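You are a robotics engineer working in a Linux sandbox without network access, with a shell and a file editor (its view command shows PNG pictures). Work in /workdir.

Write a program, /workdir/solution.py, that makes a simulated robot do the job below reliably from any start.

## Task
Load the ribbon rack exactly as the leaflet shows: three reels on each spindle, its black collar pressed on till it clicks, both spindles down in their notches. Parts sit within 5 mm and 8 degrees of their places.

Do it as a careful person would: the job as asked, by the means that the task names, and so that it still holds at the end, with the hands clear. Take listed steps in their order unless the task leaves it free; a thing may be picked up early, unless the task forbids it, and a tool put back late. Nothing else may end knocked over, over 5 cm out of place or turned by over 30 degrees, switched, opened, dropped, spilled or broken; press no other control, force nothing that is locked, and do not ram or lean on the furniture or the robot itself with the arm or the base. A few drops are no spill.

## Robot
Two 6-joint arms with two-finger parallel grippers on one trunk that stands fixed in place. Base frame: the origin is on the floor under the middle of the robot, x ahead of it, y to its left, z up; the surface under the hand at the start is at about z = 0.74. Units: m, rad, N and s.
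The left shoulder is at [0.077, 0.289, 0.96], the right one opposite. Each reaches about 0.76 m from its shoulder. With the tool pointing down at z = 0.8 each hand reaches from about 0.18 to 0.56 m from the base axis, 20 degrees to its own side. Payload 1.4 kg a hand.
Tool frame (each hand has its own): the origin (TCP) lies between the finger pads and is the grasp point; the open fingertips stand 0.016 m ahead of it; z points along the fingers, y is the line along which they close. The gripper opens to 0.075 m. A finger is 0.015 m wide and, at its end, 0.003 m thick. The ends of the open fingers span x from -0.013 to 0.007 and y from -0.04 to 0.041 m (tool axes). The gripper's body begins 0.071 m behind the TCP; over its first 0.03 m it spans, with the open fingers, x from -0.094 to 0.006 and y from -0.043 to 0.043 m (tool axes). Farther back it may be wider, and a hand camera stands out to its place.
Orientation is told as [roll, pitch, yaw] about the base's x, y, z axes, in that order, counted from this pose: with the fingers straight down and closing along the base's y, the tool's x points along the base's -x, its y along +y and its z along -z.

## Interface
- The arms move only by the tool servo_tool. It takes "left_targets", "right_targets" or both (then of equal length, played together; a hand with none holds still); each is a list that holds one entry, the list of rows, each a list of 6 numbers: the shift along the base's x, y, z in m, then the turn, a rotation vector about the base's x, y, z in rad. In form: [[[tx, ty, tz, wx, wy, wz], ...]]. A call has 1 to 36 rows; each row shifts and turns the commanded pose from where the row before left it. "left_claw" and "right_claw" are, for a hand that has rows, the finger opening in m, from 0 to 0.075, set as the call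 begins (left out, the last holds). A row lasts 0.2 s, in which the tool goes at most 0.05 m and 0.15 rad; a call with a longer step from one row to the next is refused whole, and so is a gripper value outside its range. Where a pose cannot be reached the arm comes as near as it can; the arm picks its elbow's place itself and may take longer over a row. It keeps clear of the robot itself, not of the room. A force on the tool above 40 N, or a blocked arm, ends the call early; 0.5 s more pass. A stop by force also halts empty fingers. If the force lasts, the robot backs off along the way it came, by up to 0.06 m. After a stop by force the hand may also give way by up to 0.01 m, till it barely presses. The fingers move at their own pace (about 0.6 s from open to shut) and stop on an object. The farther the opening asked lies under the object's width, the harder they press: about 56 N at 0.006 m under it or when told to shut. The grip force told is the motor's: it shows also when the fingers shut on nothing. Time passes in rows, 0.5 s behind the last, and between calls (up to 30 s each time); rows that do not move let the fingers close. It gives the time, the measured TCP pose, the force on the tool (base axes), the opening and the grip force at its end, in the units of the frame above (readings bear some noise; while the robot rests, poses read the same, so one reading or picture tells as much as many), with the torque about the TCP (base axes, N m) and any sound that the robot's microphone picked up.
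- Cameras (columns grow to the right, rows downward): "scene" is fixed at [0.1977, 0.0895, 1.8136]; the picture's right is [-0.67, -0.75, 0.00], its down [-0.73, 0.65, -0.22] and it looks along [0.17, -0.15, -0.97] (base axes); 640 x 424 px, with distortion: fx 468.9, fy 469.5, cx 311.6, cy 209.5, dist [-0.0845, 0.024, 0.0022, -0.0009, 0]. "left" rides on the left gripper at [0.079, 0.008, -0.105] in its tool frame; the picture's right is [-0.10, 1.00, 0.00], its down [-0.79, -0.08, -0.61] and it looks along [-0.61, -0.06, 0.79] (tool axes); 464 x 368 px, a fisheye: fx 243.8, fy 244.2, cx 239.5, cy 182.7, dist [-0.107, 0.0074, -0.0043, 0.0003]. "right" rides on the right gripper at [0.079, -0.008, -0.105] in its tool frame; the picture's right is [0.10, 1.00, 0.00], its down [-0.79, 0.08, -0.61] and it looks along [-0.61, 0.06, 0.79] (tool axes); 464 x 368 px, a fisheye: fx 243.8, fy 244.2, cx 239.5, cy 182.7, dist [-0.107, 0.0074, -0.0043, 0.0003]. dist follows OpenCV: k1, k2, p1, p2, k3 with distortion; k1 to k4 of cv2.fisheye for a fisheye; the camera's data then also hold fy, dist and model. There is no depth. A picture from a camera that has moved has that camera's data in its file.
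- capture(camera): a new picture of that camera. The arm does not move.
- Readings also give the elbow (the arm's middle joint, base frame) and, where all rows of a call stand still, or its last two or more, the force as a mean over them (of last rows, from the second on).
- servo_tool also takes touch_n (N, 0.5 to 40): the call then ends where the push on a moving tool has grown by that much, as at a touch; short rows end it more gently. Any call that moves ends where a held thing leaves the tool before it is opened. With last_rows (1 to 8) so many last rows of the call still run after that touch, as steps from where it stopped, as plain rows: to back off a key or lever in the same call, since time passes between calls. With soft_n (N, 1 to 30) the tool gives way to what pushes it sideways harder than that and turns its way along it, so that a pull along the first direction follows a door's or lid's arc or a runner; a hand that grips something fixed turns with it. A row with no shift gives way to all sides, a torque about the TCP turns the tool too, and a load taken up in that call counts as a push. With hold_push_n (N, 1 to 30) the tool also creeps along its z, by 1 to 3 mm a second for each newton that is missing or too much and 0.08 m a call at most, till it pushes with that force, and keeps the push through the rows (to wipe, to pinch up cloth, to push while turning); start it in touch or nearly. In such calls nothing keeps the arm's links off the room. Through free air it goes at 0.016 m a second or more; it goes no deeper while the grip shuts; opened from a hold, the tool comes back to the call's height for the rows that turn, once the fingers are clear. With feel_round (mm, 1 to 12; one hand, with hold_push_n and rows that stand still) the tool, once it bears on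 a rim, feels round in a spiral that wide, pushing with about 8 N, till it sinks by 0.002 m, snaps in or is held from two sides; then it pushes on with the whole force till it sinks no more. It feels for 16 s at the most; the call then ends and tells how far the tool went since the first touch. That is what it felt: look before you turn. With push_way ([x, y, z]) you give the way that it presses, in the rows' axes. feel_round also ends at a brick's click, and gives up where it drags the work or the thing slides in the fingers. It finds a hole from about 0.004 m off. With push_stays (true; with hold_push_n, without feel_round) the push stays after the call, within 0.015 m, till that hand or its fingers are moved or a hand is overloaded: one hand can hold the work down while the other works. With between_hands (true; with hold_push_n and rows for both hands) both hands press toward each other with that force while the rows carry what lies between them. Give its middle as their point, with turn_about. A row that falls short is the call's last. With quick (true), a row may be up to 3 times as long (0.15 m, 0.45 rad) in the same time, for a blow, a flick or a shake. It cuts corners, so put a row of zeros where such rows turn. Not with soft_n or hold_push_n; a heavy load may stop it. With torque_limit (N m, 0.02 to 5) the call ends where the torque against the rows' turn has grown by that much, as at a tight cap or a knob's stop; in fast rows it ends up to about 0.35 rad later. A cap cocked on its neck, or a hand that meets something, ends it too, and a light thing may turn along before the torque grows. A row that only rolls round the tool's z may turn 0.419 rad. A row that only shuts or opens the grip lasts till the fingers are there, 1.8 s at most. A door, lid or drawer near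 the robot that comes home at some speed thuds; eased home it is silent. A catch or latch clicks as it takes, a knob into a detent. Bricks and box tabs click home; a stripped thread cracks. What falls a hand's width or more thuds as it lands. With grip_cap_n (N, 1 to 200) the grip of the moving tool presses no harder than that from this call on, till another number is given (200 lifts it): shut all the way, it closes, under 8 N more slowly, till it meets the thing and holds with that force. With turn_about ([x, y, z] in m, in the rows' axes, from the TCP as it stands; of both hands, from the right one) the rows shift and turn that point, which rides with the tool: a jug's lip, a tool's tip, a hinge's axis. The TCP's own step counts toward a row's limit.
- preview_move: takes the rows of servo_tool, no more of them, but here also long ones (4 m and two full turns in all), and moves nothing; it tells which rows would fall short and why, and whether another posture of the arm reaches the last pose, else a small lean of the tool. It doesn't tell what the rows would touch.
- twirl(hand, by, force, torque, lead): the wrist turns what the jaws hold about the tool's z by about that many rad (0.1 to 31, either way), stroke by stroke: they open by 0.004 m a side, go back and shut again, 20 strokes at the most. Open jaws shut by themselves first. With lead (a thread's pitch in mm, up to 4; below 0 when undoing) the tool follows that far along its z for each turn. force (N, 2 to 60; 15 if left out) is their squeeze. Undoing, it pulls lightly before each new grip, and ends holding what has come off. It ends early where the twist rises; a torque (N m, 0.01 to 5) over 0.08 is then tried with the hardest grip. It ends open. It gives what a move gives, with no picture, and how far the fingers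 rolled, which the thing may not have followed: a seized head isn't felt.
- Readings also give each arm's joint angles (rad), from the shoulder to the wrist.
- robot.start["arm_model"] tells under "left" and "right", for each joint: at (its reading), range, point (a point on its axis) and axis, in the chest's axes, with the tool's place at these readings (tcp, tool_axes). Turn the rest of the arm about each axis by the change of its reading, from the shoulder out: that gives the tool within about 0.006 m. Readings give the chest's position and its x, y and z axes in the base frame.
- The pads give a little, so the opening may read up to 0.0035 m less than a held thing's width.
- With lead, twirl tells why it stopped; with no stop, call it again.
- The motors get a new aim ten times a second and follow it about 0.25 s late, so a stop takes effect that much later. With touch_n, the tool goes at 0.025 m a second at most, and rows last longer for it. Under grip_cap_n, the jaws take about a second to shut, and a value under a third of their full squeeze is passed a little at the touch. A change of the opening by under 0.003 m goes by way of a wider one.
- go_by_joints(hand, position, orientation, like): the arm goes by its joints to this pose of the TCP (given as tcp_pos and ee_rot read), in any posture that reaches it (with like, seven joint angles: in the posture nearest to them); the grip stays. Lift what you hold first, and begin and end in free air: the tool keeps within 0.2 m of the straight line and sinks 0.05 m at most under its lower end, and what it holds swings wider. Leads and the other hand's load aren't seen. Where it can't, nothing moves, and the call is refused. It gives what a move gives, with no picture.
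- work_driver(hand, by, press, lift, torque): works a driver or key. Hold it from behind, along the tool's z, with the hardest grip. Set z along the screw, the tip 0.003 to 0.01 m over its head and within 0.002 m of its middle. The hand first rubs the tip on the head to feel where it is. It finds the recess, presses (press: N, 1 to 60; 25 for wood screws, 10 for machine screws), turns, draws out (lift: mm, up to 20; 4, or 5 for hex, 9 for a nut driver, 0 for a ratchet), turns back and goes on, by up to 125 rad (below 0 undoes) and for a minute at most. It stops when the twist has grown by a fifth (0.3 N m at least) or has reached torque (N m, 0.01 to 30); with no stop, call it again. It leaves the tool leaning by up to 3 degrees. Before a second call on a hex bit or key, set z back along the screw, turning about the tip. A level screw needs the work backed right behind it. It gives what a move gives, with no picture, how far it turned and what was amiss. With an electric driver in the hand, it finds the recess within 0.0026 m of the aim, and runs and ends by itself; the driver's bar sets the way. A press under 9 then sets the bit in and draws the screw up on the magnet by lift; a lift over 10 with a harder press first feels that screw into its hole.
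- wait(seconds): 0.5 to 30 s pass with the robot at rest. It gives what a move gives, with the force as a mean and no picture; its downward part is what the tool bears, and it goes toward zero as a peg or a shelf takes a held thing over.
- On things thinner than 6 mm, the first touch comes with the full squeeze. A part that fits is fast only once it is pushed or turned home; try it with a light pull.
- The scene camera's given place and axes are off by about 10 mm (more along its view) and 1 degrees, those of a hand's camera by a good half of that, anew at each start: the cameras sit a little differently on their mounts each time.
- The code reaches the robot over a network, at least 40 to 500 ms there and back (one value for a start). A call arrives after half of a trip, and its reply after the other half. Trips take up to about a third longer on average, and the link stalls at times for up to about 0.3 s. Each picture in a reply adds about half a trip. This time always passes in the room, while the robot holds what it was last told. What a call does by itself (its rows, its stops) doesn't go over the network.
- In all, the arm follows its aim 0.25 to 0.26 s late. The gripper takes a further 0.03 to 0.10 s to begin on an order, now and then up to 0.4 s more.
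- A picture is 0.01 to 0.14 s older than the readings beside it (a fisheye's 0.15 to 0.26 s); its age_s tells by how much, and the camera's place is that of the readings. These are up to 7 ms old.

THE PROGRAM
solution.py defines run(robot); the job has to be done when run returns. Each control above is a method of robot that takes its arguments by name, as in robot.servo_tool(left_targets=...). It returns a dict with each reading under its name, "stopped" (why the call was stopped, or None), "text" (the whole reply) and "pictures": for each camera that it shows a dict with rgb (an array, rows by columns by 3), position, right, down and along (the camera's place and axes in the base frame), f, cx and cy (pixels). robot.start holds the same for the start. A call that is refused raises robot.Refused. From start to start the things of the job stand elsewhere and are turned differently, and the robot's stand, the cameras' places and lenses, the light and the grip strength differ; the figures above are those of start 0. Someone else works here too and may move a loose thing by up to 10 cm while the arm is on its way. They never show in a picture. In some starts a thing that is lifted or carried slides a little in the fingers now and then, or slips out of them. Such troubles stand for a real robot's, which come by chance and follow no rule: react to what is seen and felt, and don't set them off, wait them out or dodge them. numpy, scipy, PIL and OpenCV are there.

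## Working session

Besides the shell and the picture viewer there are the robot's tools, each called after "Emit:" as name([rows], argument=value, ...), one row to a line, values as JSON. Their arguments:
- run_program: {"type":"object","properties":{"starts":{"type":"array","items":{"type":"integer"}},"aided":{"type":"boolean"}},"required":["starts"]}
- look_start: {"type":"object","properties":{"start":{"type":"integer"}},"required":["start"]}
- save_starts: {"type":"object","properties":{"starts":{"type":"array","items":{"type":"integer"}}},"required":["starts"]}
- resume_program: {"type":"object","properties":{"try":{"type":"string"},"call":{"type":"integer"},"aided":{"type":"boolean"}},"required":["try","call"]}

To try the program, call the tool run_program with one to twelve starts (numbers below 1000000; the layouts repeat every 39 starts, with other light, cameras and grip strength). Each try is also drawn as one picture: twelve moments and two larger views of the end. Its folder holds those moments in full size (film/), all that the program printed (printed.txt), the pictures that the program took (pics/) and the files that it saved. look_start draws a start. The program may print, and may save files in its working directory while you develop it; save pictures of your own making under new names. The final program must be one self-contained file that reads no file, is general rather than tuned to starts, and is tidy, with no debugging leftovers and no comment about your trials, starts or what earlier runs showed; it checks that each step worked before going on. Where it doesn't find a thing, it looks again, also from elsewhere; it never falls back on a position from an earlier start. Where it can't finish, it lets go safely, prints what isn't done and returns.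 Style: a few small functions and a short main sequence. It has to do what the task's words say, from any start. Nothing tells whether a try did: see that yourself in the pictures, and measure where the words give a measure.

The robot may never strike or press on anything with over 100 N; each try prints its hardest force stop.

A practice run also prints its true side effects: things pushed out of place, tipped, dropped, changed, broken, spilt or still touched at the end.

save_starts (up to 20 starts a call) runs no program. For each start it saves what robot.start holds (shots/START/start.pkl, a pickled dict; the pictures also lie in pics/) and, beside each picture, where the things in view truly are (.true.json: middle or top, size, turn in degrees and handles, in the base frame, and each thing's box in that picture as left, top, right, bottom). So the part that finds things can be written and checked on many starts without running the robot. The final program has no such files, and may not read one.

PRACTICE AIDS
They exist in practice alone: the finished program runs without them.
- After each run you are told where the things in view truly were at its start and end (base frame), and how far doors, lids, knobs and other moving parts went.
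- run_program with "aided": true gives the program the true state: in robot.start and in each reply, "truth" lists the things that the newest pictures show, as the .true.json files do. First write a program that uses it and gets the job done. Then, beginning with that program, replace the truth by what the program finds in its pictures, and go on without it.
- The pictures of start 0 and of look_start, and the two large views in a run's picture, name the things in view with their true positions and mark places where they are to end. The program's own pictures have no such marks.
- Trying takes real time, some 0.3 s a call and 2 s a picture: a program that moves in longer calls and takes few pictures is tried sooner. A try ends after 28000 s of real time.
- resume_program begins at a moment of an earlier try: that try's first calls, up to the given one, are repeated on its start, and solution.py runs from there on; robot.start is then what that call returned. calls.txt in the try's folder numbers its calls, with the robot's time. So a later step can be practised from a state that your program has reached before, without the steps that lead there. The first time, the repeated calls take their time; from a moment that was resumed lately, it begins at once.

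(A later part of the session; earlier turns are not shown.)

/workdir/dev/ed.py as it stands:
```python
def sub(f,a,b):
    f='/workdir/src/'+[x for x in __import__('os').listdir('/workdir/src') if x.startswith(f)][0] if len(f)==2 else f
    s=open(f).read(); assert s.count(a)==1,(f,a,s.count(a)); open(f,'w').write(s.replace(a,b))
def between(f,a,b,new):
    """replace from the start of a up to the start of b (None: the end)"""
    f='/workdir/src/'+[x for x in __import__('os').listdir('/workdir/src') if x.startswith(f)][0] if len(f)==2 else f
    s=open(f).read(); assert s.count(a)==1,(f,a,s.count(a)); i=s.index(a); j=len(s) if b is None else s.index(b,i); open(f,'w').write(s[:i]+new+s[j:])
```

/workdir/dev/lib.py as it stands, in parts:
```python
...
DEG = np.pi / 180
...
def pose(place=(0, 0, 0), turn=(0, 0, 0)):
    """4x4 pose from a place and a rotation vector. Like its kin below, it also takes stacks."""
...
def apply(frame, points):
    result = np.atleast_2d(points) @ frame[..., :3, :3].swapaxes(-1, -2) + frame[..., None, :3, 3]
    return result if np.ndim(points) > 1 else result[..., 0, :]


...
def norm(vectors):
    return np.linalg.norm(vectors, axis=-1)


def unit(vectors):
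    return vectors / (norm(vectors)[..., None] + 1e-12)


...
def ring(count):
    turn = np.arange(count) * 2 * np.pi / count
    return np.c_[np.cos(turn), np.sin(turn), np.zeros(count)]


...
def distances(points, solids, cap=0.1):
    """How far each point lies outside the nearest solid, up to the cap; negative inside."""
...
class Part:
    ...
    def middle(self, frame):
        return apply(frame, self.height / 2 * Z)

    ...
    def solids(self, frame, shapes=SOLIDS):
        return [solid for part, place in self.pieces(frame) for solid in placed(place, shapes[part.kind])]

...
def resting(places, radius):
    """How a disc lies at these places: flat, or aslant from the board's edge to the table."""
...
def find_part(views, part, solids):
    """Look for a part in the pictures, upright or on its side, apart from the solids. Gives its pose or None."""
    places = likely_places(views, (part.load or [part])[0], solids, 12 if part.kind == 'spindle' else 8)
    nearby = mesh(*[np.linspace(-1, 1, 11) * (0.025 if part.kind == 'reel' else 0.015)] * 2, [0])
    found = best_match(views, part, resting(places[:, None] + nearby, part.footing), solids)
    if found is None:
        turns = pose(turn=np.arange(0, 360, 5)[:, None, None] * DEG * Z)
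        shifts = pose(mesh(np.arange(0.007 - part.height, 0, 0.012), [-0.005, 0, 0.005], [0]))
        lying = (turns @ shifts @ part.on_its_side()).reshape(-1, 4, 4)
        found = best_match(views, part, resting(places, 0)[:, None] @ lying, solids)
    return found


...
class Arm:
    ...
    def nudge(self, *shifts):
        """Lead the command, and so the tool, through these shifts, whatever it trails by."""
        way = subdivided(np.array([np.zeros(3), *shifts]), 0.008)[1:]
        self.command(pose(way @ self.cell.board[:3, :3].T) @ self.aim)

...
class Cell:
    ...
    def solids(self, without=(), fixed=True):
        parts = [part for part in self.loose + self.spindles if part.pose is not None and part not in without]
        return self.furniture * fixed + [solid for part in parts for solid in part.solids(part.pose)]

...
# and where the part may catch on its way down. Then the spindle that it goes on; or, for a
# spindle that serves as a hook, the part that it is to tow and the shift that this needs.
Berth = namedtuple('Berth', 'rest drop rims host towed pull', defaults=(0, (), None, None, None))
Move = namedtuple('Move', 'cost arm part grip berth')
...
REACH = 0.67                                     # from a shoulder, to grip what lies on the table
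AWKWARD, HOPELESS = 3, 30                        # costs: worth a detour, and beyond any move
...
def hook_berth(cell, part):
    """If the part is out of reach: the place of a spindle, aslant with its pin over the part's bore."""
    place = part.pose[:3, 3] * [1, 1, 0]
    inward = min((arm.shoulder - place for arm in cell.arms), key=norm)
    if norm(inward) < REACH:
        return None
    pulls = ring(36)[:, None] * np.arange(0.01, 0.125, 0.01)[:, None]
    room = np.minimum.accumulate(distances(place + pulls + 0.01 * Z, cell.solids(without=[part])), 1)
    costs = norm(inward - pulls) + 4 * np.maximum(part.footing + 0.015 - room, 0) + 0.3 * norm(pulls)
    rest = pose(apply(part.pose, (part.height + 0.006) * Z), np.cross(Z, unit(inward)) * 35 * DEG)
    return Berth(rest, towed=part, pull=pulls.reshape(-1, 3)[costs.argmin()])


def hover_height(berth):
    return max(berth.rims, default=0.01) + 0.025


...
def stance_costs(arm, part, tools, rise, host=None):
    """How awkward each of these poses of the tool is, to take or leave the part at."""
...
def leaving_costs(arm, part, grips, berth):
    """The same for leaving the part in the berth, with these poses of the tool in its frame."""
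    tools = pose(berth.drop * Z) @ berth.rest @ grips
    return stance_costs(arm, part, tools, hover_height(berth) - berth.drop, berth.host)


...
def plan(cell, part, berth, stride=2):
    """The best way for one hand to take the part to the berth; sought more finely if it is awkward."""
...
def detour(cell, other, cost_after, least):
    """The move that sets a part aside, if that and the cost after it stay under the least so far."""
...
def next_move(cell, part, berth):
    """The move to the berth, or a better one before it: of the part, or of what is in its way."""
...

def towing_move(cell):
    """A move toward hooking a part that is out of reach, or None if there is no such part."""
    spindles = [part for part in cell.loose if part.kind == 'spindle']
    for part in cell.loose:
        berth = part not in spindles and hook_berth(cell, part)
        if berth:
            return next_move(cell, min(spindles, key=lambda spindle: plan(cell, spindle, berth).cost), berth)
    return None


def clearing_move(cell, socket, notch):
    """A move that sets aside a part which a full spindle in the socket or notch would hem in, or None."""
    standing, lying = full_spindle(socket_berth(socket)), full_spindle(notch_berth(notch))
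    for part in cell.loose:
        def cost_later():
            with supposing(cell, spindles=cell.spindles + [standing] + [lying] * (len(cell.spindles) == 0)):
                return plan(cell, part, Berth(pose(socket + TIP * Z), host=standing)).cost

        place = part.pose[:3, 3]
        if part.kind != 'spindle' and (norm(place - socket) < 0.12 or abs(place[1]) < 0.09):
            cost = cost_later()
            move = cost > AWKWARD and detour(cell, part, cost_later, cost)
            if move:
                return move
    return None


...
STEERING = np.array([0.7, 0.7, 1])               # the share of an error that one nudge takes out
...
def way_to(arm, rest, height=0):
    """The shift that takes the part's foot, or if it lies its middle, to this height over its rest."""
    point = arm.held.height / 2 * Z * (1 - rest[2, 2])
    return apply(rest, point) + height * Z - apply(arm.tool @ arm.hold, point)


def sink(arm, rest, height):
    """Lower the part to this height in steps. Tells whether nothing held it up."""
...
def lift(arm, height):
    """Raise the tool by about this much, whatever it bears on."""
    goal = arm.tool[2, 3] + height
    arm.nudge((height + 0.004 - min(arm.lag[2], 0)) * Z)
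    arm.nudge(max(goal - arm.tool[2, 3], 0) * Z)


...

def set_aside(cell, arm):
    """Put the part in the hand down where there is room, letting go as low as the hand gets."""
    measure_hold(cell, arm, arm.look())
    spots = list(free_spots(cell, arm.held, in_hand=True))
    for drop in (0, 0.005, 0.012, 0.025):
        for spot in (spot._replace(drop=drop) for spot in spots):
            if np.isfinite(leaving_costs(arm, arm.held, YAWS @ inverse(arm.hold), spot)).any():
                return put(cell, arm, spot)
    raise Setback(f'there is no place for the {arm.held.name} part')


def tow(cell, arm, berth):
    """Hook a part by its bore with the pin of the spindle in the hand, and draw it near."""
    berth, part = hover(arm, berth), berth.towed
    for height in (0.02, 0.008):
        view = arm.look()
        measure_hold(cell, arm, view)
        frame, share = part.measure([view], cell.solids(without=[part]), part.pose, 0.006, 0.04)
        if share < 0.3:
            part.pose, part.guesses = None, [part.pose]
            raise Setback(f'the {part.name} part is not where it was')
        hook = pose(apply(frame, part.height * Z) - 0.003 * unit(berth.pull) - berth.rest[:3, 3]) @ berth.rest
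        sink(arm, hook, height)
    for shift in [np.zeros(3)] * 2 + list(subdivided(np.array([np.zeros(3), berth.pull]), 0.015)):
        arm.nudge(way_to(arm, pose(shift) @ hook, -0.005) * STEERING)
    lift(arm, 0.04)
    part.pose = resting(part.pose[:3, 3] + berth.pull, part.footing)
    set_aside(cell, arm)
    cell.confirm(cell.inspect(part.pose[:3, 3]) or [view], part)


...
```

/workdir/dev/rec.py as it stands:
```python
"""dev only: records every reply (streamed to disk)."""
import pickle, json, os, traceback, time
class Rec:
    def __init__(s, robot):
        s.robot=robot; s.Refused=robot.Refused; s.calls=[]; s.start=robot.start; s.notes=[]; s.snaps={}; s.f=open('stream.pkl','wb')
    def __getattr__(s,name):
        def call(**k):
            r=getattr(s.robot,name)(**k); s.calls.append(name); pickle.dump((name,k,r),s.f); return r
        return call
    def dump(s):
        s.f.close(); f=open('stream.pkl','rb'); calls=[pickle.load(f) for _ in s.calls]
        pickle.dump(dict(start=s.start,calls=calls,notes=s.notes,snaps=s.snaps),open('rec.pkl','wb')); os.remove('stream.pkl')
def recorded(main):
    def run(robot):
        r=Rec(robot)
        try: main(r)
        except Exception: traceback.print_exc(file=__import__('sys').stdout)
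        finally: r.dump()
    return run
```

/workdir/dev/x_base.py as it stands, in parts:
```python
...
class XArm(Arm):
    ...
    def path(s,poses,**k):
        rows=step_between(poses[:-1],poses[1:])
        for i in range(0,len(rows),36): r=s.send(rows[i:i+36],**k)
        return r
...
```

```bash
cd /workdir; cat src/07_arm*; cat dev/log.py | head -120; cat dev/build.py
```

```text
# ---------------------------------------------------------------- the arms

DOWN = pose(turn=np.pi * Y)                      # the tool with its fingers straight down
TOOL_IN_WRIST = DOWN @ pose((0.044, 0, 0.1663))
JOINT_RANGE = np.array([(-2.58, 3.02), (-1.536, 2.059), (0.45, 3.054),
                        (-1.536, 1.536), (0.3, 2.84), (-2.059, 2.059)])
JOINT_STIFFNESS = np.array([80, 80, 80, 11, 11, 11])            # N m a radian
PLAY = 0.00175                                   # of the first joint's gear, either way
# What the robot keeps clear of, in its base frame: its pedestal, mast and shoulders.
BODY = [hull(mesh((-0.2, 0.168), (-0.45, 0.45), (0.79, 0.863))), cylinder(0.8, 1.4, 0.07),
        *(placed(pose((0.06, y, 0)), [cylinder(0.8, 1.06, 0.075)])[0] for y in (-0.3, 0.3))]
# How far a pose may be off its reading, by cause: each joint's offset, four joints' sag,
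# a shift of the whole arm, and a shift and turn within the hand.
ERROR_SPREAD = np.r_[[0.04] * 6, [0.05] * 4, [0.015] * 3, [0.002] * 3, [0.01] * 3]


def chain(side, joints):
    """For these joint angles: the tool's pose, and each joint's place and axis."""
    links = [((0.06, 0.3 * side, 0.96), -side * Z, 0), ((0.02, 0, 0), Y, 0),
             ((0, 0, 0.264), Y, 90), ((0.245, 0, 0.06), Y, 90),
             ((0, 0, -0.074), side * X, 90), ((0, 0, 0), side * Z, 0)]
    frame, places, axes = np.eye(4), [], []
    for k, (offset, axis, zero) in enumerate(links):
        frame = frame @ pose(offset, (joints[..., k, None] - zero * DEG) * axis)
        places.append(frame[..., :3, 3])
        axes.append(frame[..., :3, :3] @ axis)
    return frame @ TOOL_IN_WRIST, np.stack(places, -2), np.stack(axes, -2)


def joint_angles(side, tool):
    """The joint angles for a pose of the tool. Out of reach, the elbow comes out straight."""
    x, y, z = np.moveaxis((tool @ inverse(TOOL_IN_WRIST))[..., :3, 3] - (0.06, 0.3 * side, 0.96), -1, 0)
    heading = np.arctan2(y, x)
    local = pose(turn=-heading[..., None] * Z) @ tool
    pitch = np.arctan2(-local[..., 2, 2], local[..., 0, 2])
    out, up = np.hypot(x, y) - 0.02 - 0.074 * np.cos(pitch), z + 0.074 * np.sin(pitch)
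    upper, lower, span = 0.264, np.hypot(0.245, 0.06), np.hypot(out, up)

    def corner(a, b, opposite):
        return np.arccos(np.clip((a * a + b * b - opposite ** 2) / (2 * a * b), -1, 1))

    shoulder = np.arctan2(out, up) - corner(upper, span, lower)
    elbow = np.pi - corner(upper, lower, span) + np.arctan2(0.06, 0.245)
    local = pose(turn=(np.pi / 2 - pitch)[..., None] * Y) @ local
    return np.stack([-side * heading, shoulder, elbow, pitch + np.pi / 2 - shoulder - elbow,
                     np.pi / 2 + side * np.arcsin(np.clip(local[..., 1, 2], -1, 1)),
                     side * np.arctan2(-local[..., 0, 1], -local[..., 0, 0])], -1)


def leeway(joints):
    """How far the nearest joint is from the end of its range."""
    return np.minimum(joints - JOINT_RANGE[:, 0], JOINT_RANGE[:, 1] - joints).min(-1)


def error_effects(side, joints):
    """The step by which each cause of error moves the tool."""
    tool, places, axes = chain(side, joints)
    turns = np.concatenate([np.cross(axes, tool[..., None, :3, 3] - places), axes], -1)
    hand = apply(tool, (-0.04, 0, -0.11))[..., None, :]
    weights = np.concatenate([places[..., 2:5, :], hand], -2)
    loads = [(np.cross(Z, weights[..., k:, :] - places[..., k + 1, None, :])
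              * axes[..., k + 1, None, :]).sum((-1, -2)) for k in range(4)]
    own = tool[..., :3, :3].swapaxes(-1, -2)
    none = np.zeros_like(own)
    rigid = np.block([[none + np.eye(3), none], [own, none], [none, own]])
    return np.concatenate([turns, turns[..., 1:5, :] * np.stack(loads, -1)[..., None], rigid], -2)


class Arm:
    """One arm. It learns from its pictures how its true pose differs from its readings."""

    def __init__(self, cell, name):
        self.cell, self.name, self.side = cell, name, 1 if name == 'left' else -1
        self.mount = inverse(self.reading) @ View(cell.state['pictures'][name]).pose
        self.errors, self.lessons, self.portraits = np.zeros(len(ERROR_SPREAD)), [], []
        self.aim, self.opening = self.reading, WIDE_OPEN         # as commanded
        self.swing = joint_angles(self.side, self.reading)[0]    # the first joint, behind its gear
        self.held, self.hold = None, np.eye(4)                   # the part in the hand, its pose there
        self.goal, self.mishaps = self.joints, []
        self.shoulder = apply(inverse(cell.board), (0.06, 0.3 * self.side, MAT_OVER_FLOOR))
        self.rest = joint_angles(self.side, pose((0.265, 0.46 * self.side, 1.0)) @ DOWN)
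        self.other_arm = hull(mesh((0.1, 0.42), (-0.38 * self.side, -0.6 * self.side), (0.95, 1.3)))

    def sensor(self, name):
        return np.array(self.cell.state[f'{self.name}_{name}'])

    @property
    def reading(self):
        turn = Rotation.from_euler('xyz', self.sensor('ee_rot')).as_rotvec()
        return pose(self.sensor('tcp_pos'), turn) @ DOWN

    @property
    def joints(self):
        return np.r_[self.swing, joint_angles(self.side, self.reading)[1:]]

    @property
    def tool(self):
        return self.true_pose(self.joints)

    @property
    def lag(self):
        """How far the command is ahead of the tool."""
        return (self.aim - self.reading)[:3, 3] @ self.cell.board[:3, :3]

    def true_pose(self, joints):
        error = self.errors @ error_effects(self.side, joints)
        return inverse(self.cell.board) @ moved(chain(self.side, joints)[0], error)

    def solve(self, goals):
        """The joint readings at which the tool truly has these poses."""
        goals = self.cell.board @ goals
        joints = joint_angles(self.side, goals)
        for _ in range(3):
            joints = joint_angles(self.side, moved(goals, -self.errors @ error_effects(self.side, joints)))
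        return joints

    def learn(self, camera):
        """Take in where the camera truly is. The newest lesson counts most, stray ones least."""
        self.lessons.append((chain(self.side, self.joints)[0], self.cell.board @ camera))
        readings, cameras = np.array(self.lessons).swapaxes(0, 1)
        weights = np.repeat([1000., 250], 3) * np.r_[np.ones(len(readings) - 1), 10][:, None]
        errors = step_between(readings, cameras @ inverse(self.mount)) * weights
        effects = error_effects(self.side, joint_angles(self.side, readings)) * weights[:, None]
        effects = np.hstack(effects)
        trust = np.ones(len(readings))
        for _ in range(8):
            weighted = effects * np.repeat(trust, 6)
            self.errors = np.linalg.solve(weighted @ effects.T + np.diag(ERROR_SPREAD ** -2), weighted @ errors.ravel())
            trust[:-1] = (1 + (norm(errors - (self.errors @ effects).reshape(-1, 6))[:-1] / 4) ** 2) ** -1.5

    def interpret(self, picture):
        """The view in a picture of the hand's camera. Learns from it where the hand is."""
        if len(self.portraits) < 4 and self.sensor('opening') > WIDE_OPEN - 0.001:
            self.portraits.append(picture)
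            self.mount = true_mount(self.portraits, self.mount)
        view = View(picture)
        view.pose = self.mount
        mask_gripper(view, self.sensor('opening'))
        view.pose = self.tool @ self.mount
        if self.held:
            self.held.pose = self.tool @ self.hold
        if localise(view, self.cell.solids(fixed=False)):
            self.learn(view.pose)
        view.pose = self.tool @ self.mount
        return view

    def look(self):
        """Take a picture; a second one if the hand is far from where it was thought to be."""
        for _ in range(2):
            expected, known = self.tool[:3, 3], len(self.lessons)
            view = self.interpret(self.cell.robot.capture(camera=self.name)['pictures'][self.name])
            if norm(self.tool[:3, 3] - expected) < 0.008 + 0.012 * (known < 3):
                break
        if len(self.lessons) == known < 2:
            raise Setback(f'the {self.name} hand does not see the board')
        return view

    def gaps(self, joints, solids, opening, reach=0.02, loaded=False):
        """How far the arm, and with `loaded` its part, stays from the solids in each posture.

        Gaps wider than the reach are not told apart.
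        """
        balls = gripper_balls(opening)
        if loaded:
            balls = np.vstack([balls, self.held.balls(self.hold)])
        tools, places, _ = chain(self.side, joints)
        forearm, radii = np.linspace(places[:, 2], places[:, 3], 5, axis=1), np.r_[balls[:, 3], [0.045] * 5]
        true = np.hstack([apply(self.true_pose(joints), balls[:, :3]), apply(inverse(self.cell.board), forearm)])
        as_read = np.hstack([apply(tools, balls[:, :3]), forearm])
        room = distances(as_read, BODY + [self.other_arm], distances(true, solids, radii + reach))
        return (room - radii).min(1)

    def unease(self, joints):
        """The cost of postures that are stretched out, or like one in which something went wrong."""
        return 2 * np.maximum((1.15 - joints[:, 2]) / 0.4, 0) ** 2 \
            + sum(1.2 * np.exp(-(norm(joints - mishap) / 0.35) ** 2) for mishap in self.mishaps)

    def take_up_play(self, poses, play):
        for turn in joint_angles(self.side, poses)[:, 0]:
            self.swing = np.clip(self.swing, turn - play, turn + play)

    def command(self, aims, **options):
        """Lead the commanded pose through these poses, one a row."""
        for first in range(0, len(aims), 36):
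            batch = np.array([self.aim, *aims[first:first + 36]])
            options[f'{self.name}_targets'] = [step_between(batch[:-1], batch[1:]).tolist()]
            state = self.cell.state = self.cell.robot.servo_tool(**options)
            self.cell.clicks += any(word in str(state.get('heard')) for word in ('click', 'snap'))
            self.take_up_play(batch[1:], 10 * PLAY)
            self.take_up_play(self.reading[None], PLAY)
            self.aim = self.reading if state['stopped'] else batch[-1]
            if state['stopped']:
                raise Setback(f"the {self.name} arm was stopped: {state['stopped']}")

    def claw(self, opening):
        """The option that sets the fingers, if they are not yet set so."""
        change, self.opening = opening != self.opening, opening
        return {f'{self.name}_claw': opening} if change else {}

    def grip(self, opening, force=200):
        self.command([self.aim], grip_cap_n=force, **self.claw(opening))

    def advance(self, step, pace, pause=0):
        count = 2 + int(max(norm(step[:3]) / pace, norm(step[3:]) / 0.08) - 0.5)
        self.command(moved(self.aim, np.outer(np.minimum(np.arange(1, count + pause + 1) / count, 1), step)))

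    def glide(self, tool, pause=0):
        """Go straight to a pose near by."""
        joints = self.solve(tool)
        if leeway(joints) < 0:
            raise Setback(f'the {self.name} arm does not reach')
        self.advance(step_between(self.aim, chain(self.side, joints)[0]), 0.02, pause)

    def nudge(self, *shifts):
        """Lead the command, and so the tool, through these shifts, whatever it trails by."""
        way = subdivided(np.array([np.zeros(3), *shifts]), 0.008)[1:]
        self.command(pose(way @ self.cell.board[:3, :3].T) @ self.aim)

    def bear_down(self, force):
        """Push down this much harder, bending the soft joints so that the tool keeps its place."""
        bend = -force * error_effects(self.side, self.joints)[:6, 2] / JOINT_STIFFNESS
        self.advance(step_between(self.aim, chain(self.side, joint_angles(self.side, self.aim) + bend)[0]), 0.004)

    def clearest_way(self, goal, opening):
        """Of several ways to these joint angles, the one high over the table and clear of things."""
        ends, solids = np.array([self.joints, goal]), self.cell.solids(without=[self.held]) + GROUND
        tools = self.true_pose(ends)
        inward = unit((self.shoulder - tools[:, :3, 3]) * [1, 1, 0])
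        options = []
        for height, back in [(0, 0), *mesh([0.17, 0.22, 0.27], [-0.06, 0, 0.06, 0.12])]:
            raised = pose(np.maximum(height - tools[:, 2:3, 3], 0) * Z + back * inward) @ tools
            corners = np.clip(self.solve(raised), *(JOINT_RANGE + [0.05, -0.05]).T)
            way = subdivided(np.array([ends[0], *corners, ends[1]]), 0.05)
            gaps, places = self.gaps(way, solids, opening, 0.06, bool(self.held)), self.true_pose(way)[:, :3, 3]
            low = np.maximum(0.16 + (self.held.height / 2 if self.held else 0) - places[1:, 2], 0)
            risk = (np.maximum(1 - gaps / 0.03, 0) ** 3).sum() + 60 * low @ norm(np.diff(places[:, :2], axis=0))
            if gaps.min() > min(0.002, *gaps[[0, -1]] - 0.002):
                options.append((risk + 0.012 * len(way), way, gaps))
        if not options:
            raise Setback(f'the {self.name} arm has no clear way')
        return min(options, key=lambda option: option[0])[1:]

    def travel(self, goal, opening=None):
        """Go to these joint angles, slowly where it is tight, and come to rest there."""
        self.goal, opening = goal, opening or self.opening
        way, gaps = self.clearest_way(goal, opening or self.sensor('opening'))
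        poses = chain(self.side, way)[0]
        steps, pace = step_between(poses[:-1], poses[1:]), np.clip(0.7 * gaps[1:], 0.015, 0.04)
        rows = norm(steps[:, :3]) / pace, norm(steps[:, 3:]) / pace / 3, abs(np.diff(way.T[:3])).max(0) / 0.09
        clock = np.cumsum(np.r_[0, np.max(rows, 0)])
        ticks = np.r_[np.linspace(0, clock[-1] - 0.2, 2 + int(clock[-1]))[1:], [clock[-1]] * 3]
        way = np.array([np.interp(ticks, clock, joint) for joint in way.T]).T
        self.command(chain(self.side, way)[0], **self.claw(opening))
        if (abs(self.lag - 0.007 * Z) > (0.008, 0.008, 0.016)).any() or abs(self.joints - goal).max() > 0.08:
            self.aim = self.reading
            raise Setback(f'the {self.name} arm fell short')
# ---- dev only: logging wrapper
import sys,time; sys.path.insert(0,'/workdir/dev')
from rec import recorded
np.set_printoptions(precision=1,suppress=True,linewidth=220)
U=np.repeat([1e3,1/DEG],3); G=globals(); D={}
LOGF=open('log.txt','w'); _print=print
def print(*a): say('PRINT',*a)
def say(*a):
    c=D.get('cell'); _print('%4d %5.0fs'%(len(D['robot'].calls),c.state['time'] if c else 0),*a,flush=True,file=LOGF)
def wrap(owner,name):
    def deco(f):
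        old=owner[name] if isinstance(owner,dict) else getattr(owner,name)
        new=lambda *a,**k: f(old,*a,**k)
        owner.__setitem__(name,new) if isinstance(owner,dict) else setattr(owner,name,new)
    return deco
def desc(m): return '%s by %s cost %.1f lean %.0f from %s to %s'%(m.part.name,m.arm.name,m.cost,np.arctan2(-m.grip[2,0],-m.grip[2,2])/DEG,m.part.pose[:3,3]*1e3,m.berth.rest[:3,3]*1e3)
import copy
def snapshot(c):
    part=lambda p:(p.name,p.pose,[q.name for q in p.load])
    return copy.deepcopy(dict(board=c.board,furniture=c.furniture,loose=[part(p) for p in c.loose],spindles=[part(p) for p in c.spindles],clicks=c.clicks,
        state={k:v for k,v in c.state.items() if k!='pictures'},arms=[{k:v for k,v in vars(a).items() if k not in('cell','held','portraits')} for a in c.arms]))
@wrap(Cell,'__init__')
def _(f,s,robot):
    D['robot']=robot; f(s,robot); D['cell']=s; say('board',s.board[:3,3]*1e3,np.arctan2(s.board[1,0],s.board[0,0])/DEG)
@wrap(G,'fit')
def _(f,*a):
    r=f(*a); D['fit']=r[1:]; return r
@wrap(G,'localise')
def _(f,*a,**k):
    r=f(*a,**k); D['loc']=D.get('loc','')+('' if r else ' FAIL'); return r
@wrap(G,'match_board')
def _(f,*a,**k):
    r=f(*a,**k); D['loc']=D.get('loc','')+' %d/%d'%r[1:]; return r
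@wrap(G,'locate')
def _(f,views,s,guess,*a,**k):
    D['quiet']=[]; r=f(views,s,guess,*a,**k); q=D.pop('quiet')
    if 'finding' not in D:
        say('    loc',s.name,len(s.load),'%.2f'%r[1],np.array(q)*100,'at',r[0][:3,3]*1e3,'moved',(s.middle(r[0])-s.middle(guess))*1e3,'axis',r[0][:3,2]*57.3)
        D['robot'].notes[-1]['parts'].append((s.name,[p.name for p in s.load],r[0]))
    return r
@wrap(G,'best_match')
def _(f,views,s,*a,**k):
    D['finding']=1; r=f(views,s,*a,**k); D.pop('finding')
    if 'surveyed' in D: say('    match',s.name,len(views),None if r is None else (r[:3,3]*1e3,r[:3,2]*57.3))
    return r
@wrap(Arm,'interpret')
def _(f,s,*a,**k):
    t=s.tool; D['loc']=''; v=f(s,*a,**k); say('  look',s.name[0],D['loc'],step_between(t,s.tool)*U)
    D['robot'].notes.append(dict(call=len(D['robot'].calls),cam=s.name,pose=v.pose,mount=s.mount,parts=[])); return v
@wrap(Part,'measure')
def _(f,s,views,solids,guess,*a,**k):
    r=f(s,views,solids,guess,*a,**k)
    if 'quiet' in D: D['quiet'].append(r[1])
    elif len(views)==1 and 'finding' not in D:
        say('    fit',s.name,len(s.load),'%.2f'%r[1],'at',r[0][:3,3]*1e3,'moved',(s.middle(r[0])-s.middle(guess))*1e3,'axis',r[0][:3,2]*57.3,'turned %.1f'%(angle(r[0][:3,2],guess[:3,2])/DEG))
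        D['robot'].notes[-1]['parts'].append((s.name,[p.name for p in s.load],r[0]))
    return r
@wrap(Cell,'survey')
def _(f,s):
    f(s); D['surveyed']=1
    for p in s.loose: say('survey',p.name,None if p.pose is None else (p.middle(p.pose)*1e3,round(angle(p.pose[:3,2],Z)/DEG)))
@wrap(G,'take')
def _(f,c,m):
    D['robot'].snaps[len(D['robot'].calls)]=snapshot(c); say('TAKE',desc(m)); f(c,m); say('  held, opening %.1f force %.0f'%(m.arm.sensor('opening')*1e3,m.arm.sensor('gripper_force')))
@wrap(G,'put')
def _(f,c,arm,b):
    say('PUT',arm.held.name,b.rest[:3,3]*1e3); f(c,arm,b)
@wrap(G,'pass_rim')
def _(f,arm,rest,rim):
    say('  rim at',(rest[:3,3]+rim*Z)*1e3); n=len(D['robot'].calls); r=f(arm,rest,rim); say('  RIM',arm.held.name,arm.name,'%.0f'%((rest[2,3]+rim)*1e3),r,'calls',len(D['robot'].calls)-n); return r
@wrap(G,'measure_hold')
def _(f,c,arm,v):
    h=arm.hold; D['quiet']=[]; r=f(c,arm,v); q=D.pop('quiet'); p=arm.held; m=pose(p.height/2*Z)
    say('    hold',p.name,r,'%.2f'%q[0],'best %.2f'%max(q),step_between(h@m,arm.hold@m)*U,'foot',p.pose[:3,3]*1e3)
    D['robot'].notes[-1]['parts'].append((p.name,[x.name for x in p.load],p.pose)); return r
@wrap(G,'recover')
def _(f,c):
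    D['n']=D.get('n',0)+1; say('RECOVER',D['n'])
    if D['n']>int(open('/workdir/dev/maxset.txt').read()): raise KeyError('dev limit')
    f(c)
@wrap(Cell,'seek')
def _(f,c,p):
    say('SEEK',p.name); f(c,p)
def where(s,tag):
    st=s.cell.state; extra={k:v for k,v in st.items() if not k.startswith(('left','right','chest')) and k not in('stopped','text','time','truth','pictures','stops so far')}
    say('    ',tag,(s.tool@s.hold if s.held else s.tool)[:3,3]*1e3,'lag',s.cell.board[:3,:3].T@(s.aim-s.reading)[:3,3]*1e3,'F',s.sensor('ft_force'),extra or '')
for _n in ('nudge','glide','bear_down','grip','travel'):
    @wrap(Arm,_n)
    def _(f,s,*a,_n=_n,**k):
        f(s,*a,**k); where(s,_n+' '+s.name[0]+(' %s'%(a[-1]*1e3) if _n=='nudge' else ''))
_run=run
def run(robot):
    try: _run(robot)
    except Exception:
        import traceback; say('CRASH',traceback.format_exc())
    r=robot.capture(camera='scene'); import resource
    say('END','rss',resource.getrusage(0).ru_maxrss//1000,'cpu %.0f'%time.process_time())
run=recorded(run)
import glob,sys
src=''.join(open(f).read() for f in sorted(glob.glob('/workdir/src/[0-9]*.py')))
open('/workdir/dev/lib.py','w').write(src)
if len(sys.argv)>1:
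    extra='' if sys.argv[1]=='final' else '\n\n'+''.join(open('/workdir/dev/'+a).read() for a in sys.argv[1:])
    open('/workdir/solution.py','w').write(src.rstrip('\n')+'\n'+extra)
```

```bash
cd /workdir; cat dev/rec.py; cat dev/dry.py; cat dev/ed.py; grep -n "RACK\b" src/03_board* | head; grep -n "def subdivided" -A8 src/01*
```

```text
"""dev only: records every reply (streamed to disk)."""
import pickle, json, os, traceback, time
class Rec:
    def __init__(s, robot):
        s.robot=robot; s.Refused=robot.Refused; s.calls=[]; s.start=robot.start; s.notes=[]; s.snaps={}; s.f=open('stream.pkl','wb')
    def __getattr__(s,name):
        def call(**k):
            r=getattr(s.robot,name)(**k); s.calls.append(name); pickle.dump((name,k,r),s.f); return r
        return call
    def dump(s):
        s.f.close(); f=open('stream.pkl','rb'); calls=[pickle.load(f) for _ in s.calls]
        pickle.dump(dict(start=s.start,calls=calls,notes=s.notes,snaps=s.snaps),open('rec.pkl','wb')); os.remove('stream.pkl')
def recorded(main):
    def run(robot):
        r=Rec(robot)
        try: main(r)
        except Exception: traceback.print_exc(file=__import__('sys').stdout)
        finally: r.dump()
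    return run
"""kinematic dry run with perfect sight"""
import sys; sys.path.insert(0,'/workdir/dev')
from t_plan import *
import lib
class Fake:
    Refused=RuntimeError
    def __init__(s): s.rows=0; s.calls=0; s.minslack=9
    def servo_tool(s,**k):
        c=s.cell; st=dict(c.state); st['stopped']=None; st['text']=''; s.calls+=1
        for a in c.arms:
            if a.name+'_targets' in k:
                rows=np.array(k[a.name+'_targets'][0]); assert len(rows)<=36
                if norm(rows[:,:3]).max()>.05 or norm(rows[:,3:]).max()>.15: raise RuntimeError('row too long %s %s'%(norm(rows[:,:3]).max(),norm(rows[:,3:]).max()))
                T=a.reading
                for r in rows:
                    T=moved(T,r); s.minslack=min(s.minslack,leeway(joint_angles(a.side,T)))
                s.rows+=len(rows)
                st[a.name+'_tcp_pos']=T[:3,3]; st[a.name+'_ee_rot']=Rotation.from_matrix((T@inverse(DOWN))[:3,:3]).as_euler('xyz')
                if a.name+'_claw' in k: st[a.name+'_opening']=k[a.name+'_claw'] or s.width
        return st
def dry(s):
    r=Fake(); c=r.cell=truth_cell(s,r); out=[]; t=time.time()
    lib.Cell.__new__=lambda cls,*a: c
    lib.Cell.__init__=lambda *a: None
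    lib.Cell.survey=lambda c: out.append('views %d'%sum(len(c.inspect(p)) for p in OUTLOOKS))
    lib.Cell.confirm=lambda *a: None
    lib.locate=lambda v,p,g,*a: (g,1)
    lib.Arm.look=lambda *a,**k: None
    lib.measure_hold=lambda *a: True
    lib.Cell.recognise=lambda c,v,p: p.guesses[0]
    lib.Part.measure=lambda p,v,so,g,*a,**k: (g,1)
    def bd(a,f): c.clicks+=1
    lib.Arm.bear_down=bd
    def tk(cell,m): r.width=style_of(m.part).width; out.append(desc(m)); take(cell,m)
    lib.take=tk
    seen=[]
    def pr(x):
        if x not in seen: seen.append(x); out.append('**'+x)
    lib.print=pr
    lib.run(r)
    print(s,' '.join(out),'| calls %d sim %.0fs slack %.2f cpu %.0fs'%(r.calls,r.rows*.2+r.calls*.7,r.minslack,time.time()-t),flush=True)
    lib.Cell.__new__=lambda cls,*a: object.__new__(cls)
for s in eval(sys.argv[1]):
    if os.path.exists('/workdir/shots/%d/views.pkl'%s): dry(s)
def sub(f,a,b):
    f='/workdir/src/'+[x for x in __import__('os').listdir('/workdir/src') if x.startswith(f)][0] if len(f)==2 else f
    s=open(f).read(); assert s.count(a)==1,(f,a,s.count(a)); open(f,'w').write(s.replace(a,b))
def between(f,a,b,new):
    """replace from the start of a up to the start of b (None: the end)"""
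    f='/workdir/src/'+[x for x in __import__('os').listdir('/workdir/src') if x.startswith(f)][0] if len(f)==2 else f
    s=open(f).read(); assert s.count(a)==1,(f,a,s.count(a)); i=s.index(a); j=len(s) if b is None else s.index(b,i); open(f,'w').write(s[:i]+new+s[j:])
68:RACK, MAT_MARKS, GRID_MARKS, RACK_MARKS = rack_solids(), mat_marks(), grid_marks(), rack_marks()
111:        marks = marks[~hidden(marks[:, 0], apply(inverse(board), view.eye), RACK + solids)]
```

```bash
cd /workdir; grep -n "subdivided" -A6 src/01* | head -20; cat > /tmp/e.py <<'EOF'
import sys; sys.path.insert(0,'/workdir/dev')
from ed import *
sub('09',"""spindle that serves as a hook, the part that it is to tow and the shift that this needs.
Berth = namedtuple('Berth', 'rest drop rims host towed pull', defaults=(0, (), None, None, None))""",
"""spindle that serves as a hook, the part that it is to tow and the shifts along its track.
Berth = namedtuple('Berth', 'rest drop rims host towed track', defaults=(0, (), None, None, np.zeros((1, 3))))""")
between('09',"    if norm(inward) < REACH:","def hover_height","""    if norm(inward) < REACH or part.pose[2, 2] < 0.8:
        return None
    pulls = ring(36)[:, None] * np.arange(0.015, 0.16, 0.015)[:, None]
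    room = np.minimum.accumulate(distances(place + pulls + 0.01 * Z, cell.furniture), 1)
    costs = norm(inward - pulls) + 4 * np.maximum(part.footing + 0.015 - room, 0) + 0.3 * norm(pulls)
    way, length = np.unravel_index(costs.argmin(), costs.shape)
    rest = pose(apply(part.pose, (part.height + 0.006) * Z), np.cross(Z, unit(inward)) * 35 * DEG)
    return Berth(rest, towed=part, track=pulls[way, :length + 1])


""")
sub('09',"""    tools = pose(berth.drop * Z) @ berth.rest @ grips
    return stance_costs(arm, part, tools, hover_height(berth) - berth.drop, berth.host)""",
"""    return np.max([stance_costs(arm, part, tool @ grips, hover_height(berth) - berth.drop, berth.host)
                   for tool in pose(berth.track[::3] + berth.drop * Z) @ berth.rest], 0)""")
between('09',"def towing_move","def clearing_move",'''def towing_move(cell):
    """A move toward hooking a part that is out of reach, or None if there is no such part."""
    spindles = [part for part in cell.loose if part.kind == 'spindle']
    for part in cell.loose:
        berth = part not in spindles and hook_berth(cell, part)
        if berth:
            for other in cell.loose:
                def hindrance():
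                    room = distances(part.middle(part.pose) + berth.track, other.solids(other.pose)).min()
                    return HOPELESS * (room < part.footing + 0.01)

                move = other is not part and hindrance() and detour(cell, other, hindrance, HOPELESS)
                if move:
                    return move
            return next_move(cell, min(spindles, key=lambda spindle: plan(cell, spindle, berth).cost), berth)
    return None


''')
between('10',"        hook = pose(apply(frame, part.height * Z)","    set_aside(cell, arm)\n    cell.confirm","""        hook = pose(apply(frame, part.height * Z) - 0.003 * unit(berth.track[0]) - berth.rest[:3, 3]) @ berth.rest
        sink(arm, hook, height)
    for _ in range(3):
        arm.nudge(way_to(arm, hook, -0.005) * STEERING)
    for shift in berth.track:
        arm.nudge(way_to(arm, pose(shift) @ hook) * STEERING * [1, 1, 0])
    lift(arm, 0.04)
    part.pose = resting(part.pose[:3, 3] + berth.track[-1], part.footing)
""")
sub('06',"turns = pose(turn=np.arange(0, 360, 5)[:, None, None] * DEG * Z)","turns = pose(turn=np.arange(90, 270 if part.footing else 450, 5)[:, None, None] * DEG * Z)")
sub('06','''apart from the solids. Gives its pose or None."""''','''apart from the solids. Gives its pose or None.

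    Of a disc on its rim, the face toward the robot counts as the top.
    """''')
EOF
python3 /tmp/e.py; python3 dev/build.py; time python3 dev/dry.py "[18]"
```

```text
18 views 8 blu:r3.4/50 spi:r0.3/20 spi:r0.6/30 spi:r2.1/30 red:r5.9/40 red:l0.1/10 whi:l0.6/10 gre:l0.2/10 col:r7.4/20 col:l0.1/10 spi:r2.7/65 spi:r0.4/30 blu:l0.4/10 yel:l0.0/10 pin:r2.9/40 pin:l0.0/10 col:r2.1/20 col:l0.0/10 spi:l3.3/60 spi:l1.3/110 | calls 334 sim 632s slack 0.05 cpu 85s
real	1m26.145s
user	2m0.609s
sys	0m1.177s
```

```bash
cd /workdir; cat > dev/x_fresh.py <<'EOF'
# ---- dev only: begin anew at a resumed moment
_plain=run
def run(robot):
    pics={c:robot.capture(camera=c)['pictures'][c] for c in ('scene','left','right')}
    robot.start=dict(robot.start,pictures=pics)
    _plain(robot)
EOF
python3 dev/build.py x_fresh.py log.py; grep -n "^ *23[0-4]\b" runs/027_start135/calls.txt | cut -c1-150
```

```text
230:230 327.5 s servo_tool
231:231 327.6 s capture
232:232 332.7 s servo_tool
233:233 332.8 s capture
234:234 365.1 s servo_tool
```

Emit:
resume_program(try="027_start135", call=232, aided=true)

```text
start 135: the program ran to its end; ended at 1528 s after 466 calls; force stops 0; side effects: ribbon spindle0 on the floor; picture: runs/028_start135/film.png
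truly, at the start (base frame, m): wooden spindle middle [0.322, 0.134, 0.813], turned 146.0 degrees; red ribbon reel middle [0.738, -0.035, 0.76], turned 114.0 degrees; white ribbon reel middle [0.462, 0.201, 0.76], turned -67.0 degrees; green ribbon reel middle [0.25, 0.168, 0.76], turned -42.0 degrees; wooden spindle middle [0.496, -0.172, 0.804], turned 135.0 degrees; blue ribbon reel middle [0.679, -0.151, 0.76], turned -163.0 degrees; yellow ribbon reel middle [0.327, 0.047, 0.76], turned -26.0 degrees; pink ribbon reel middle [0.793, -0.146, 0.758], turned -146.0 degrees; black collar middle [0.537, -0.049, 0.755], turned 47.0 degrees; black collar middle [0.606, -0.252, 0.755], turned 46.0 degrees; ribbon rack middle [0.513, 0.067, 0.796], turned -45.0 degrees; ribbon project board middle [0.499, 0.053, 0.754], turned -45.0 degrees; ribbon leaflet middle [0.651, 0.34, 0.873], turned -57.0 degrees
truly, at the end (base frame, m): wooden spindle middle [0.403, -0.39, 0.012], turned -180.0 degrees; red ribbon reel middle [0.468, 0.054, 0.804], turned -135.0 degrees; white ribbon reel middle [0.485, 0.038, 0.804], turned -135.0 degrees; green ribbon reel middle [0.501, 0.022, 0.804], turned 45.0 degrees; wooden spindle middle [0.484, 0.038, 0.805], turned -135.0 degrees; blue ribbon reel middle [0.405, -0.021, 0.76], turned -122.0 degrees; yellow ribbon reel middle [0.328, 0.047, 0.76], turned -26.0 degrees; pink ribbon reel middle [0.655, -0.184, 0.76], turned -137.0 degrees; black collar middle [0.513, 0.01, 0.805], turned 45.0 degrees; black collar middle [0.606, -0.252, 0.755], turned 45.0 degrees; ribbon leaflet middle [0.651, 0.34, 0.873], turned -57.0 degrees; ribbon project board middle [0.499, 0.053, 0.754], turned -45.0 degrees; ribbon rack middle [0.513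, 0.067, 0.796], turned -45.0 degrees
```

```bash
cd /workdir; grep "PRINT\|TAKE\|SEEK\|RECOVER\|PUT\|match\|survey\|CRASH" runs/028_start135/log.txt | cut -c1-170
```

```text
  23   381s survey spindle None
  23   381s survey red (array([  -1.4, -187.4,   11.1]), 0)
  23   381s survey white (array([ 79. , 130.3,  11.4]), 0)
  23   381s survey green (array([-94. , 257.2,  11.4]), 0)
  23   381s survey collar (array([-140.1, -291.7,    6.1]), 0)
  23   381s survey spindle None
  23   381s survey blue (array([ -16.4, -272.2,   10.6]), 0)
  23   381s survey yellow (array([-125.1,  117.2,   10.6]), 0)
  23   381s survey pink (array([  69.6, -350.7,    7.9]), 16)
  23   381s survey collar (array([ -44.9, -100.1,    5.7]), 0)
  23   381s SEEK spindle
  26   408s     match spindle 1 None
  26   408s     match spindle 1 None
  26   408s     match spindle 1 (array([  5.2, 121.3,  18.2]), array([-53. , -20.3,  -7.5]))
  26   408s SEEK spindle
  28   411s     match spindle 1 None
  28   411s     match spindle 1 None
  28   411s     match spindle 1 None
  30   415s     match spindle 2 None
  30   415s     match spindle 2 None
  30   415s     match spindle 2 None
  32   421s     match spindle 3 None
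  32   421s     match spindle 3 None
  32   421s     match spindle 3 None
  34   429s     match spindle 3 None
  34   429s     match spindle 3 None
  34   429s     match spindle 3 None
  37   441s     match spindle 3 None
  37   441s     match spindle 3 None
  37   441s     match spindle 3 None
  40   455s     match spindle 3 None
  40   455s     match spindle 3 None
  40   455s     match spindle 3 None
  42   462s     match spindle 3 None
  42   462s     match spindle 3 None
  42   462s     match spindle 3 None
  44   470s     match spindle 3 None
  44   470s     match spindle 3 None
  44   470s     match spindle 3 None
  47   484s     match spindle 3 None
  47   484s     match spindle 3 None
  47   484s     match spindle 3 None
  50   495s     match spindle 3 None
  50   495s     match spindle 3 None
  50   495s     match spindle 3 None
  53   505s     match spindle 3 None
  53   505s     match spindle 3 None
  53   505s     match spindle 3 (array([ -12.5, -141.8,   19.3]), array([53.2, 19.8, -8. ]))
  53   505s TAKE blue by right cost 3.9 lean 40 from [ -16.5 -272.2   -0.4] to [-113.7   14.7    0. ]
  63   522s PUT blue [-113.7   14.7    0. ]
  72   535s TAKE spindle by right cost 8.3 lean -50 from [  5.2 121.3  18.2] to [  0.  135.    1.5]
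  74   569s     match spindle 1 None
  74   569s     match spindle 1 None
  74   569s     match spindle 1 None
  74   569s PRINT Setback: the spindle part is not where it was.
  74   569s RECOVER 1
  76   574s SEEK spindle
  79   583s     match spindle 1 (array([  7.6, 125.4,  20.1]), array([-53. , -20.5,  -7.5]))
  79   583s TAKE spindle by left cost 7.3 lean -65 from [  7.6 125.4  20.1] to [  0.  135.    1.5]
  81   618s     match spindle 1 None
  81   618s     match spindle 1 None
  81   618s     match spindle 1 (array([  6.9, 135.1,  32.9]), array([-53.9, -18.9,  -4.6]))
  81   618s PRINT Setback: the spindle part is not where it was.
  81   618s RECOVER 2
  83   623s TAKE spindle by right cost 5.2 lean -40 from [  6.9 135.1  32.9] to [  0.  135.    1.5]
  93   672s PUT spindle [  0.  135.    1.5]
 116   714s     match spindle 2 None
 116   714s     match spindle 2 None
 116   714s     match spindle 2 (array([-23. , 155.1,  14.3]), array([-35.4,  44.5,   6.8]))
 116   714s PRINT Setback: the spindle part is not where it was.
 116   714s RECOVER 3
 116   714s TAKE spindle by left cost 6.0 lean -65 from [-23.  155.1  14.3] to [  0.  135.    1.5]
 123   755s PUT spindle [  0.  135.    1.5]
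 133   770s TAKE spindle by right cost 0.6 lean 30 from [ -0.3 135.3  -0.5] to [  70.2 -355.4   24.2]
 164   820s PUT spindle [  0.  135.    1.5]
 188   852s TAKE red by right cost 5.9 lean 40 from [  -1.5 -187.4    0.1] to [ -7.6 249.6   0. ]
 190   865s PRINT Setback: the spindle part has moved.
 190   865s RECOVER 4
 192   867s SEEK spindle
 195   877s     match spindle 1 None
 195   877s     match spindle 1 (array([212.4,  49. ,  -9.2]), array([-0.1,  0.8, 57.3]))
 195   877s TAKE red by right cost 6.0 lean 40 from [  -1.  -188.4   -0.4] to [ -7.6 249.6   0. ]
 206   906s PUT red [ -7.6 249.6   0. ]
 215   923s TAKE red by left cost 0.2 lean 10 from [ -8.7 248.4  -0.6] to [  0.  135.   30.9]
 223   942s PUT red [  0.  135.   30.9]
 236   958s TAKE white by left cost 0.7 lean 10 from [ 79.  130.3   0.4] to [  0.  135.   52.9]
 243   972s PUT white [  0.  135.   52.9]
 263   998s TAKE green by left cost 0.2 lean 10 from [-94.  257.1   0.4] to [  0.  135.   74.9]
 270  1012s PUT green [  0.  135.   74.9]
 282  1029s TAKE collar by right cost 4.5 lean 40 from [ -44.9 -100.1   -0. ] to [-113.7  205.6    0. ]
 290  1048s PUT collar [-113.7  205.6    0. ]
 299  1060s TAKE collar by left cost 0.2 lean 10 from [-115.5  204.4    0.4] to [  0.  135.   98.4]
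 307  1079s PUT collar [  0.  135.   98.4]
 359  1135s TAKE spindle by right cost 2.7 lean 70 from [ -0.2 135.4   0.4] to [-20.   62.5  55.5]
 370  1156s PUT spindle [-20.   62.5  55.5]
 383  1175s TAKE spindle by left cost 2.6 lean 30 from [212.4  49.   -9.2] to [  0.  135.    1.5]
 386  1190s     match spindle 1 None
 386  1190s     match spindle 1 None
 386  1190s     match spindle 1 None
 386  1190s PRINT Setback: the spindle part is not where it was.
 386  1190s RECOVER 5
 386  1190s SEEK spindle
 388  1196s     match spindle 1 None
 388  1196s     match spindle 1 None
 388  1196s     match spindle 1 None
 390  1201s     match spindle 2 None
 390  1201s     match spindle 2 None
 390  1201s     match spindle 2 None
 392  1208s     match spindle 3 None
 392  1208s     match spindle 3 None
 392  1208s     match spindle 3 None
 394  1216s     match spindle 3 None
 394  1216s     match spindle 3 None
 394  1216s     match spindle 3 (array([ 69.8, -24.4,  16.7]), array([  1.5, -57.1,  -4.5]))
 394  1216s PRINT Setback: no hand gets the spindle part to its place.
 394  1216s RECOVER 6
 394  1216s SEEK spindle
 396  1248s     match spindle 1 None
 396  1248s     match spindle 1 (array([208.6,  48.6,  -9.4]), array([-0.3,  4.5, 57.1]))
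 396  1248s TAKE spindle by left cost 1.8 lean 30 from [208.6  48.6  -9.4] to [  0.  135.    1.5]
 398  1255s     match spindle 1 None
 398  1255s     match spindle 1 None
 398  1255s     match spindle 1 None
 398  1255s PRINT Setback: the spindle part is not where it was.
 398  1255s RECOVER 7
 398  1255s SEEK spindle
 400  1260s     match spindle 1 None
 400  1260s     match spindle 1 None
 400  1260s     match spindle 1 None
 402  1265s     match spindle 2 None
 402  1265s     match spindle 2 None
 402  1265s     match spindle 2 None
 404  1270s     match spindle 3 None
 404  1270s     match spindle 3 None
 404  1270s     match spindle 3 None
 406  1278s     match spindle 3 None
 406  1278s     match spindle 3 None
 406  1278s     match spindle 3 None
 408  1286s     match spindle 3 None
 408  1286s     match spindle 3 None
 408  1286s     match spindle 3 None
 410  1295s     match spindle 3 None
 410  1295s     match spindle 3 None
 410  1295s     match spindle 3 None
 412  1302s     match spindle 3 None
 412  1302s     match spindle 3 None
 412  1302s     match spindle 3 None
 415  1312s     match spindle 3 None
 415  1312s     match spindle 3 None
 415  1312s     match spindle 3 None
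 417  1319s     match spindle 3 None
 417  1319s     match spindle 3 None
 417  1319s     match spindle 3 None
 420  1331s     match spindle 3 None
 420  1331s     match spindle 3 None
 420  1331s     match spindle 3 None
 422  1339s     match spindle 3 None
 422  1339s     match spindle 3 None
 422  1339s     match spindle 3 None
 425  1351s     match spindle 3 None
 425  1351s     match spindle 3 None
 425  1351s     match spindle 3 None
 427  1360s     match spindle 3 None
 427  1360s     match spindle 3 None
 427  1360s     match spindle 3 None
 427  1360s     match spindle 3 None
 427  1360s     match spindle 3 None
 427  1360s     match spindle 3 None
 429  1375s     match spindle 3 None
 429  1375s     match spindle 3 None
 429  1375s     match spindle 3 None
 431  1380s     match spindle 3 None
 431  1380s     match spindle 3 None
 431  1380s     match spindle 3 None
 431  1380s PRINT Setback: the spindle part is nowhere to be seen.
 431  1380s RECOVER 8
 431  1380s SEEK spindle
 434  1390s     match spindle 1 None
 434  1390s     match spindle 1 None
 434  1390s     match spindle 1 None
 436  1395s     match spindle 2 None
 436  1395s     match spindle 2 None
 436  1395s     match spindle 2 None
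 438  1401s     match spindle 3 None
 438  1401s     match spindle 3 None
 438  1401s     match spindle 3 None
 440  1410s     match spindle 3 None
 440  1410s     match spindle 3 None
 440  1410s     match spindle 3 None
 442  1418s     match spindle 3 None
 442  1418s     match spindle 3 None
 442  1418s     match spindle 3 None
 444  1427s     match spindle 3 None
 444  1427s     match spindle 3 None
 444  1427s     match spindle 3 None
 446  1435s     match spindle 3 None
 446  1435s     match spindle 3 None
 446  1435s     match spindle 3 None
 449  1446s     match spindle 3 None
 449  1446s     match spindle 3 None
 449  1446s     match spindle 3 None
 451  1455s     match spindle 3 None
 451  1455s     match spindle 3 None
 451  1455s     match spindle 3 None
 454  1467s     match spindle 3 None
 454  1467s     match spindle 3 None
 454  1467s     match spindle 3 None
 456  1478s     match spindle 3 None
 456  1478s     match spindle 3 None
 456  1478s     match spindle 3 None
 459  1494s     match spindle 3 None
 459  1494s     match spindle 3 None
 459  1494s     match spindle 3 None
 461  1504s     match spindle 3 None
 461  1504s     match spindle 3 None
 461  1504s     match spindle 3 None
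 461  1504s     match spindle 3 None
 461  1504s     match spindle 3 None
 461  1504s     match spindle 3 None
 463  1519s     match spindle 3 None
 463  1519s     match spindle 3 None
 463  1519s     match spindle 3 None
 465  1525s     match spindle 3 None
 465  1525s     match spindle 3 None
 465  1525s     match spindle 3 None
 465  1525s PRINT Setback: the spindle part is nowhere to be seen.
 465  1525s RECOVER 9
 465  1525s CRASH Traceback (most recent call last):
```

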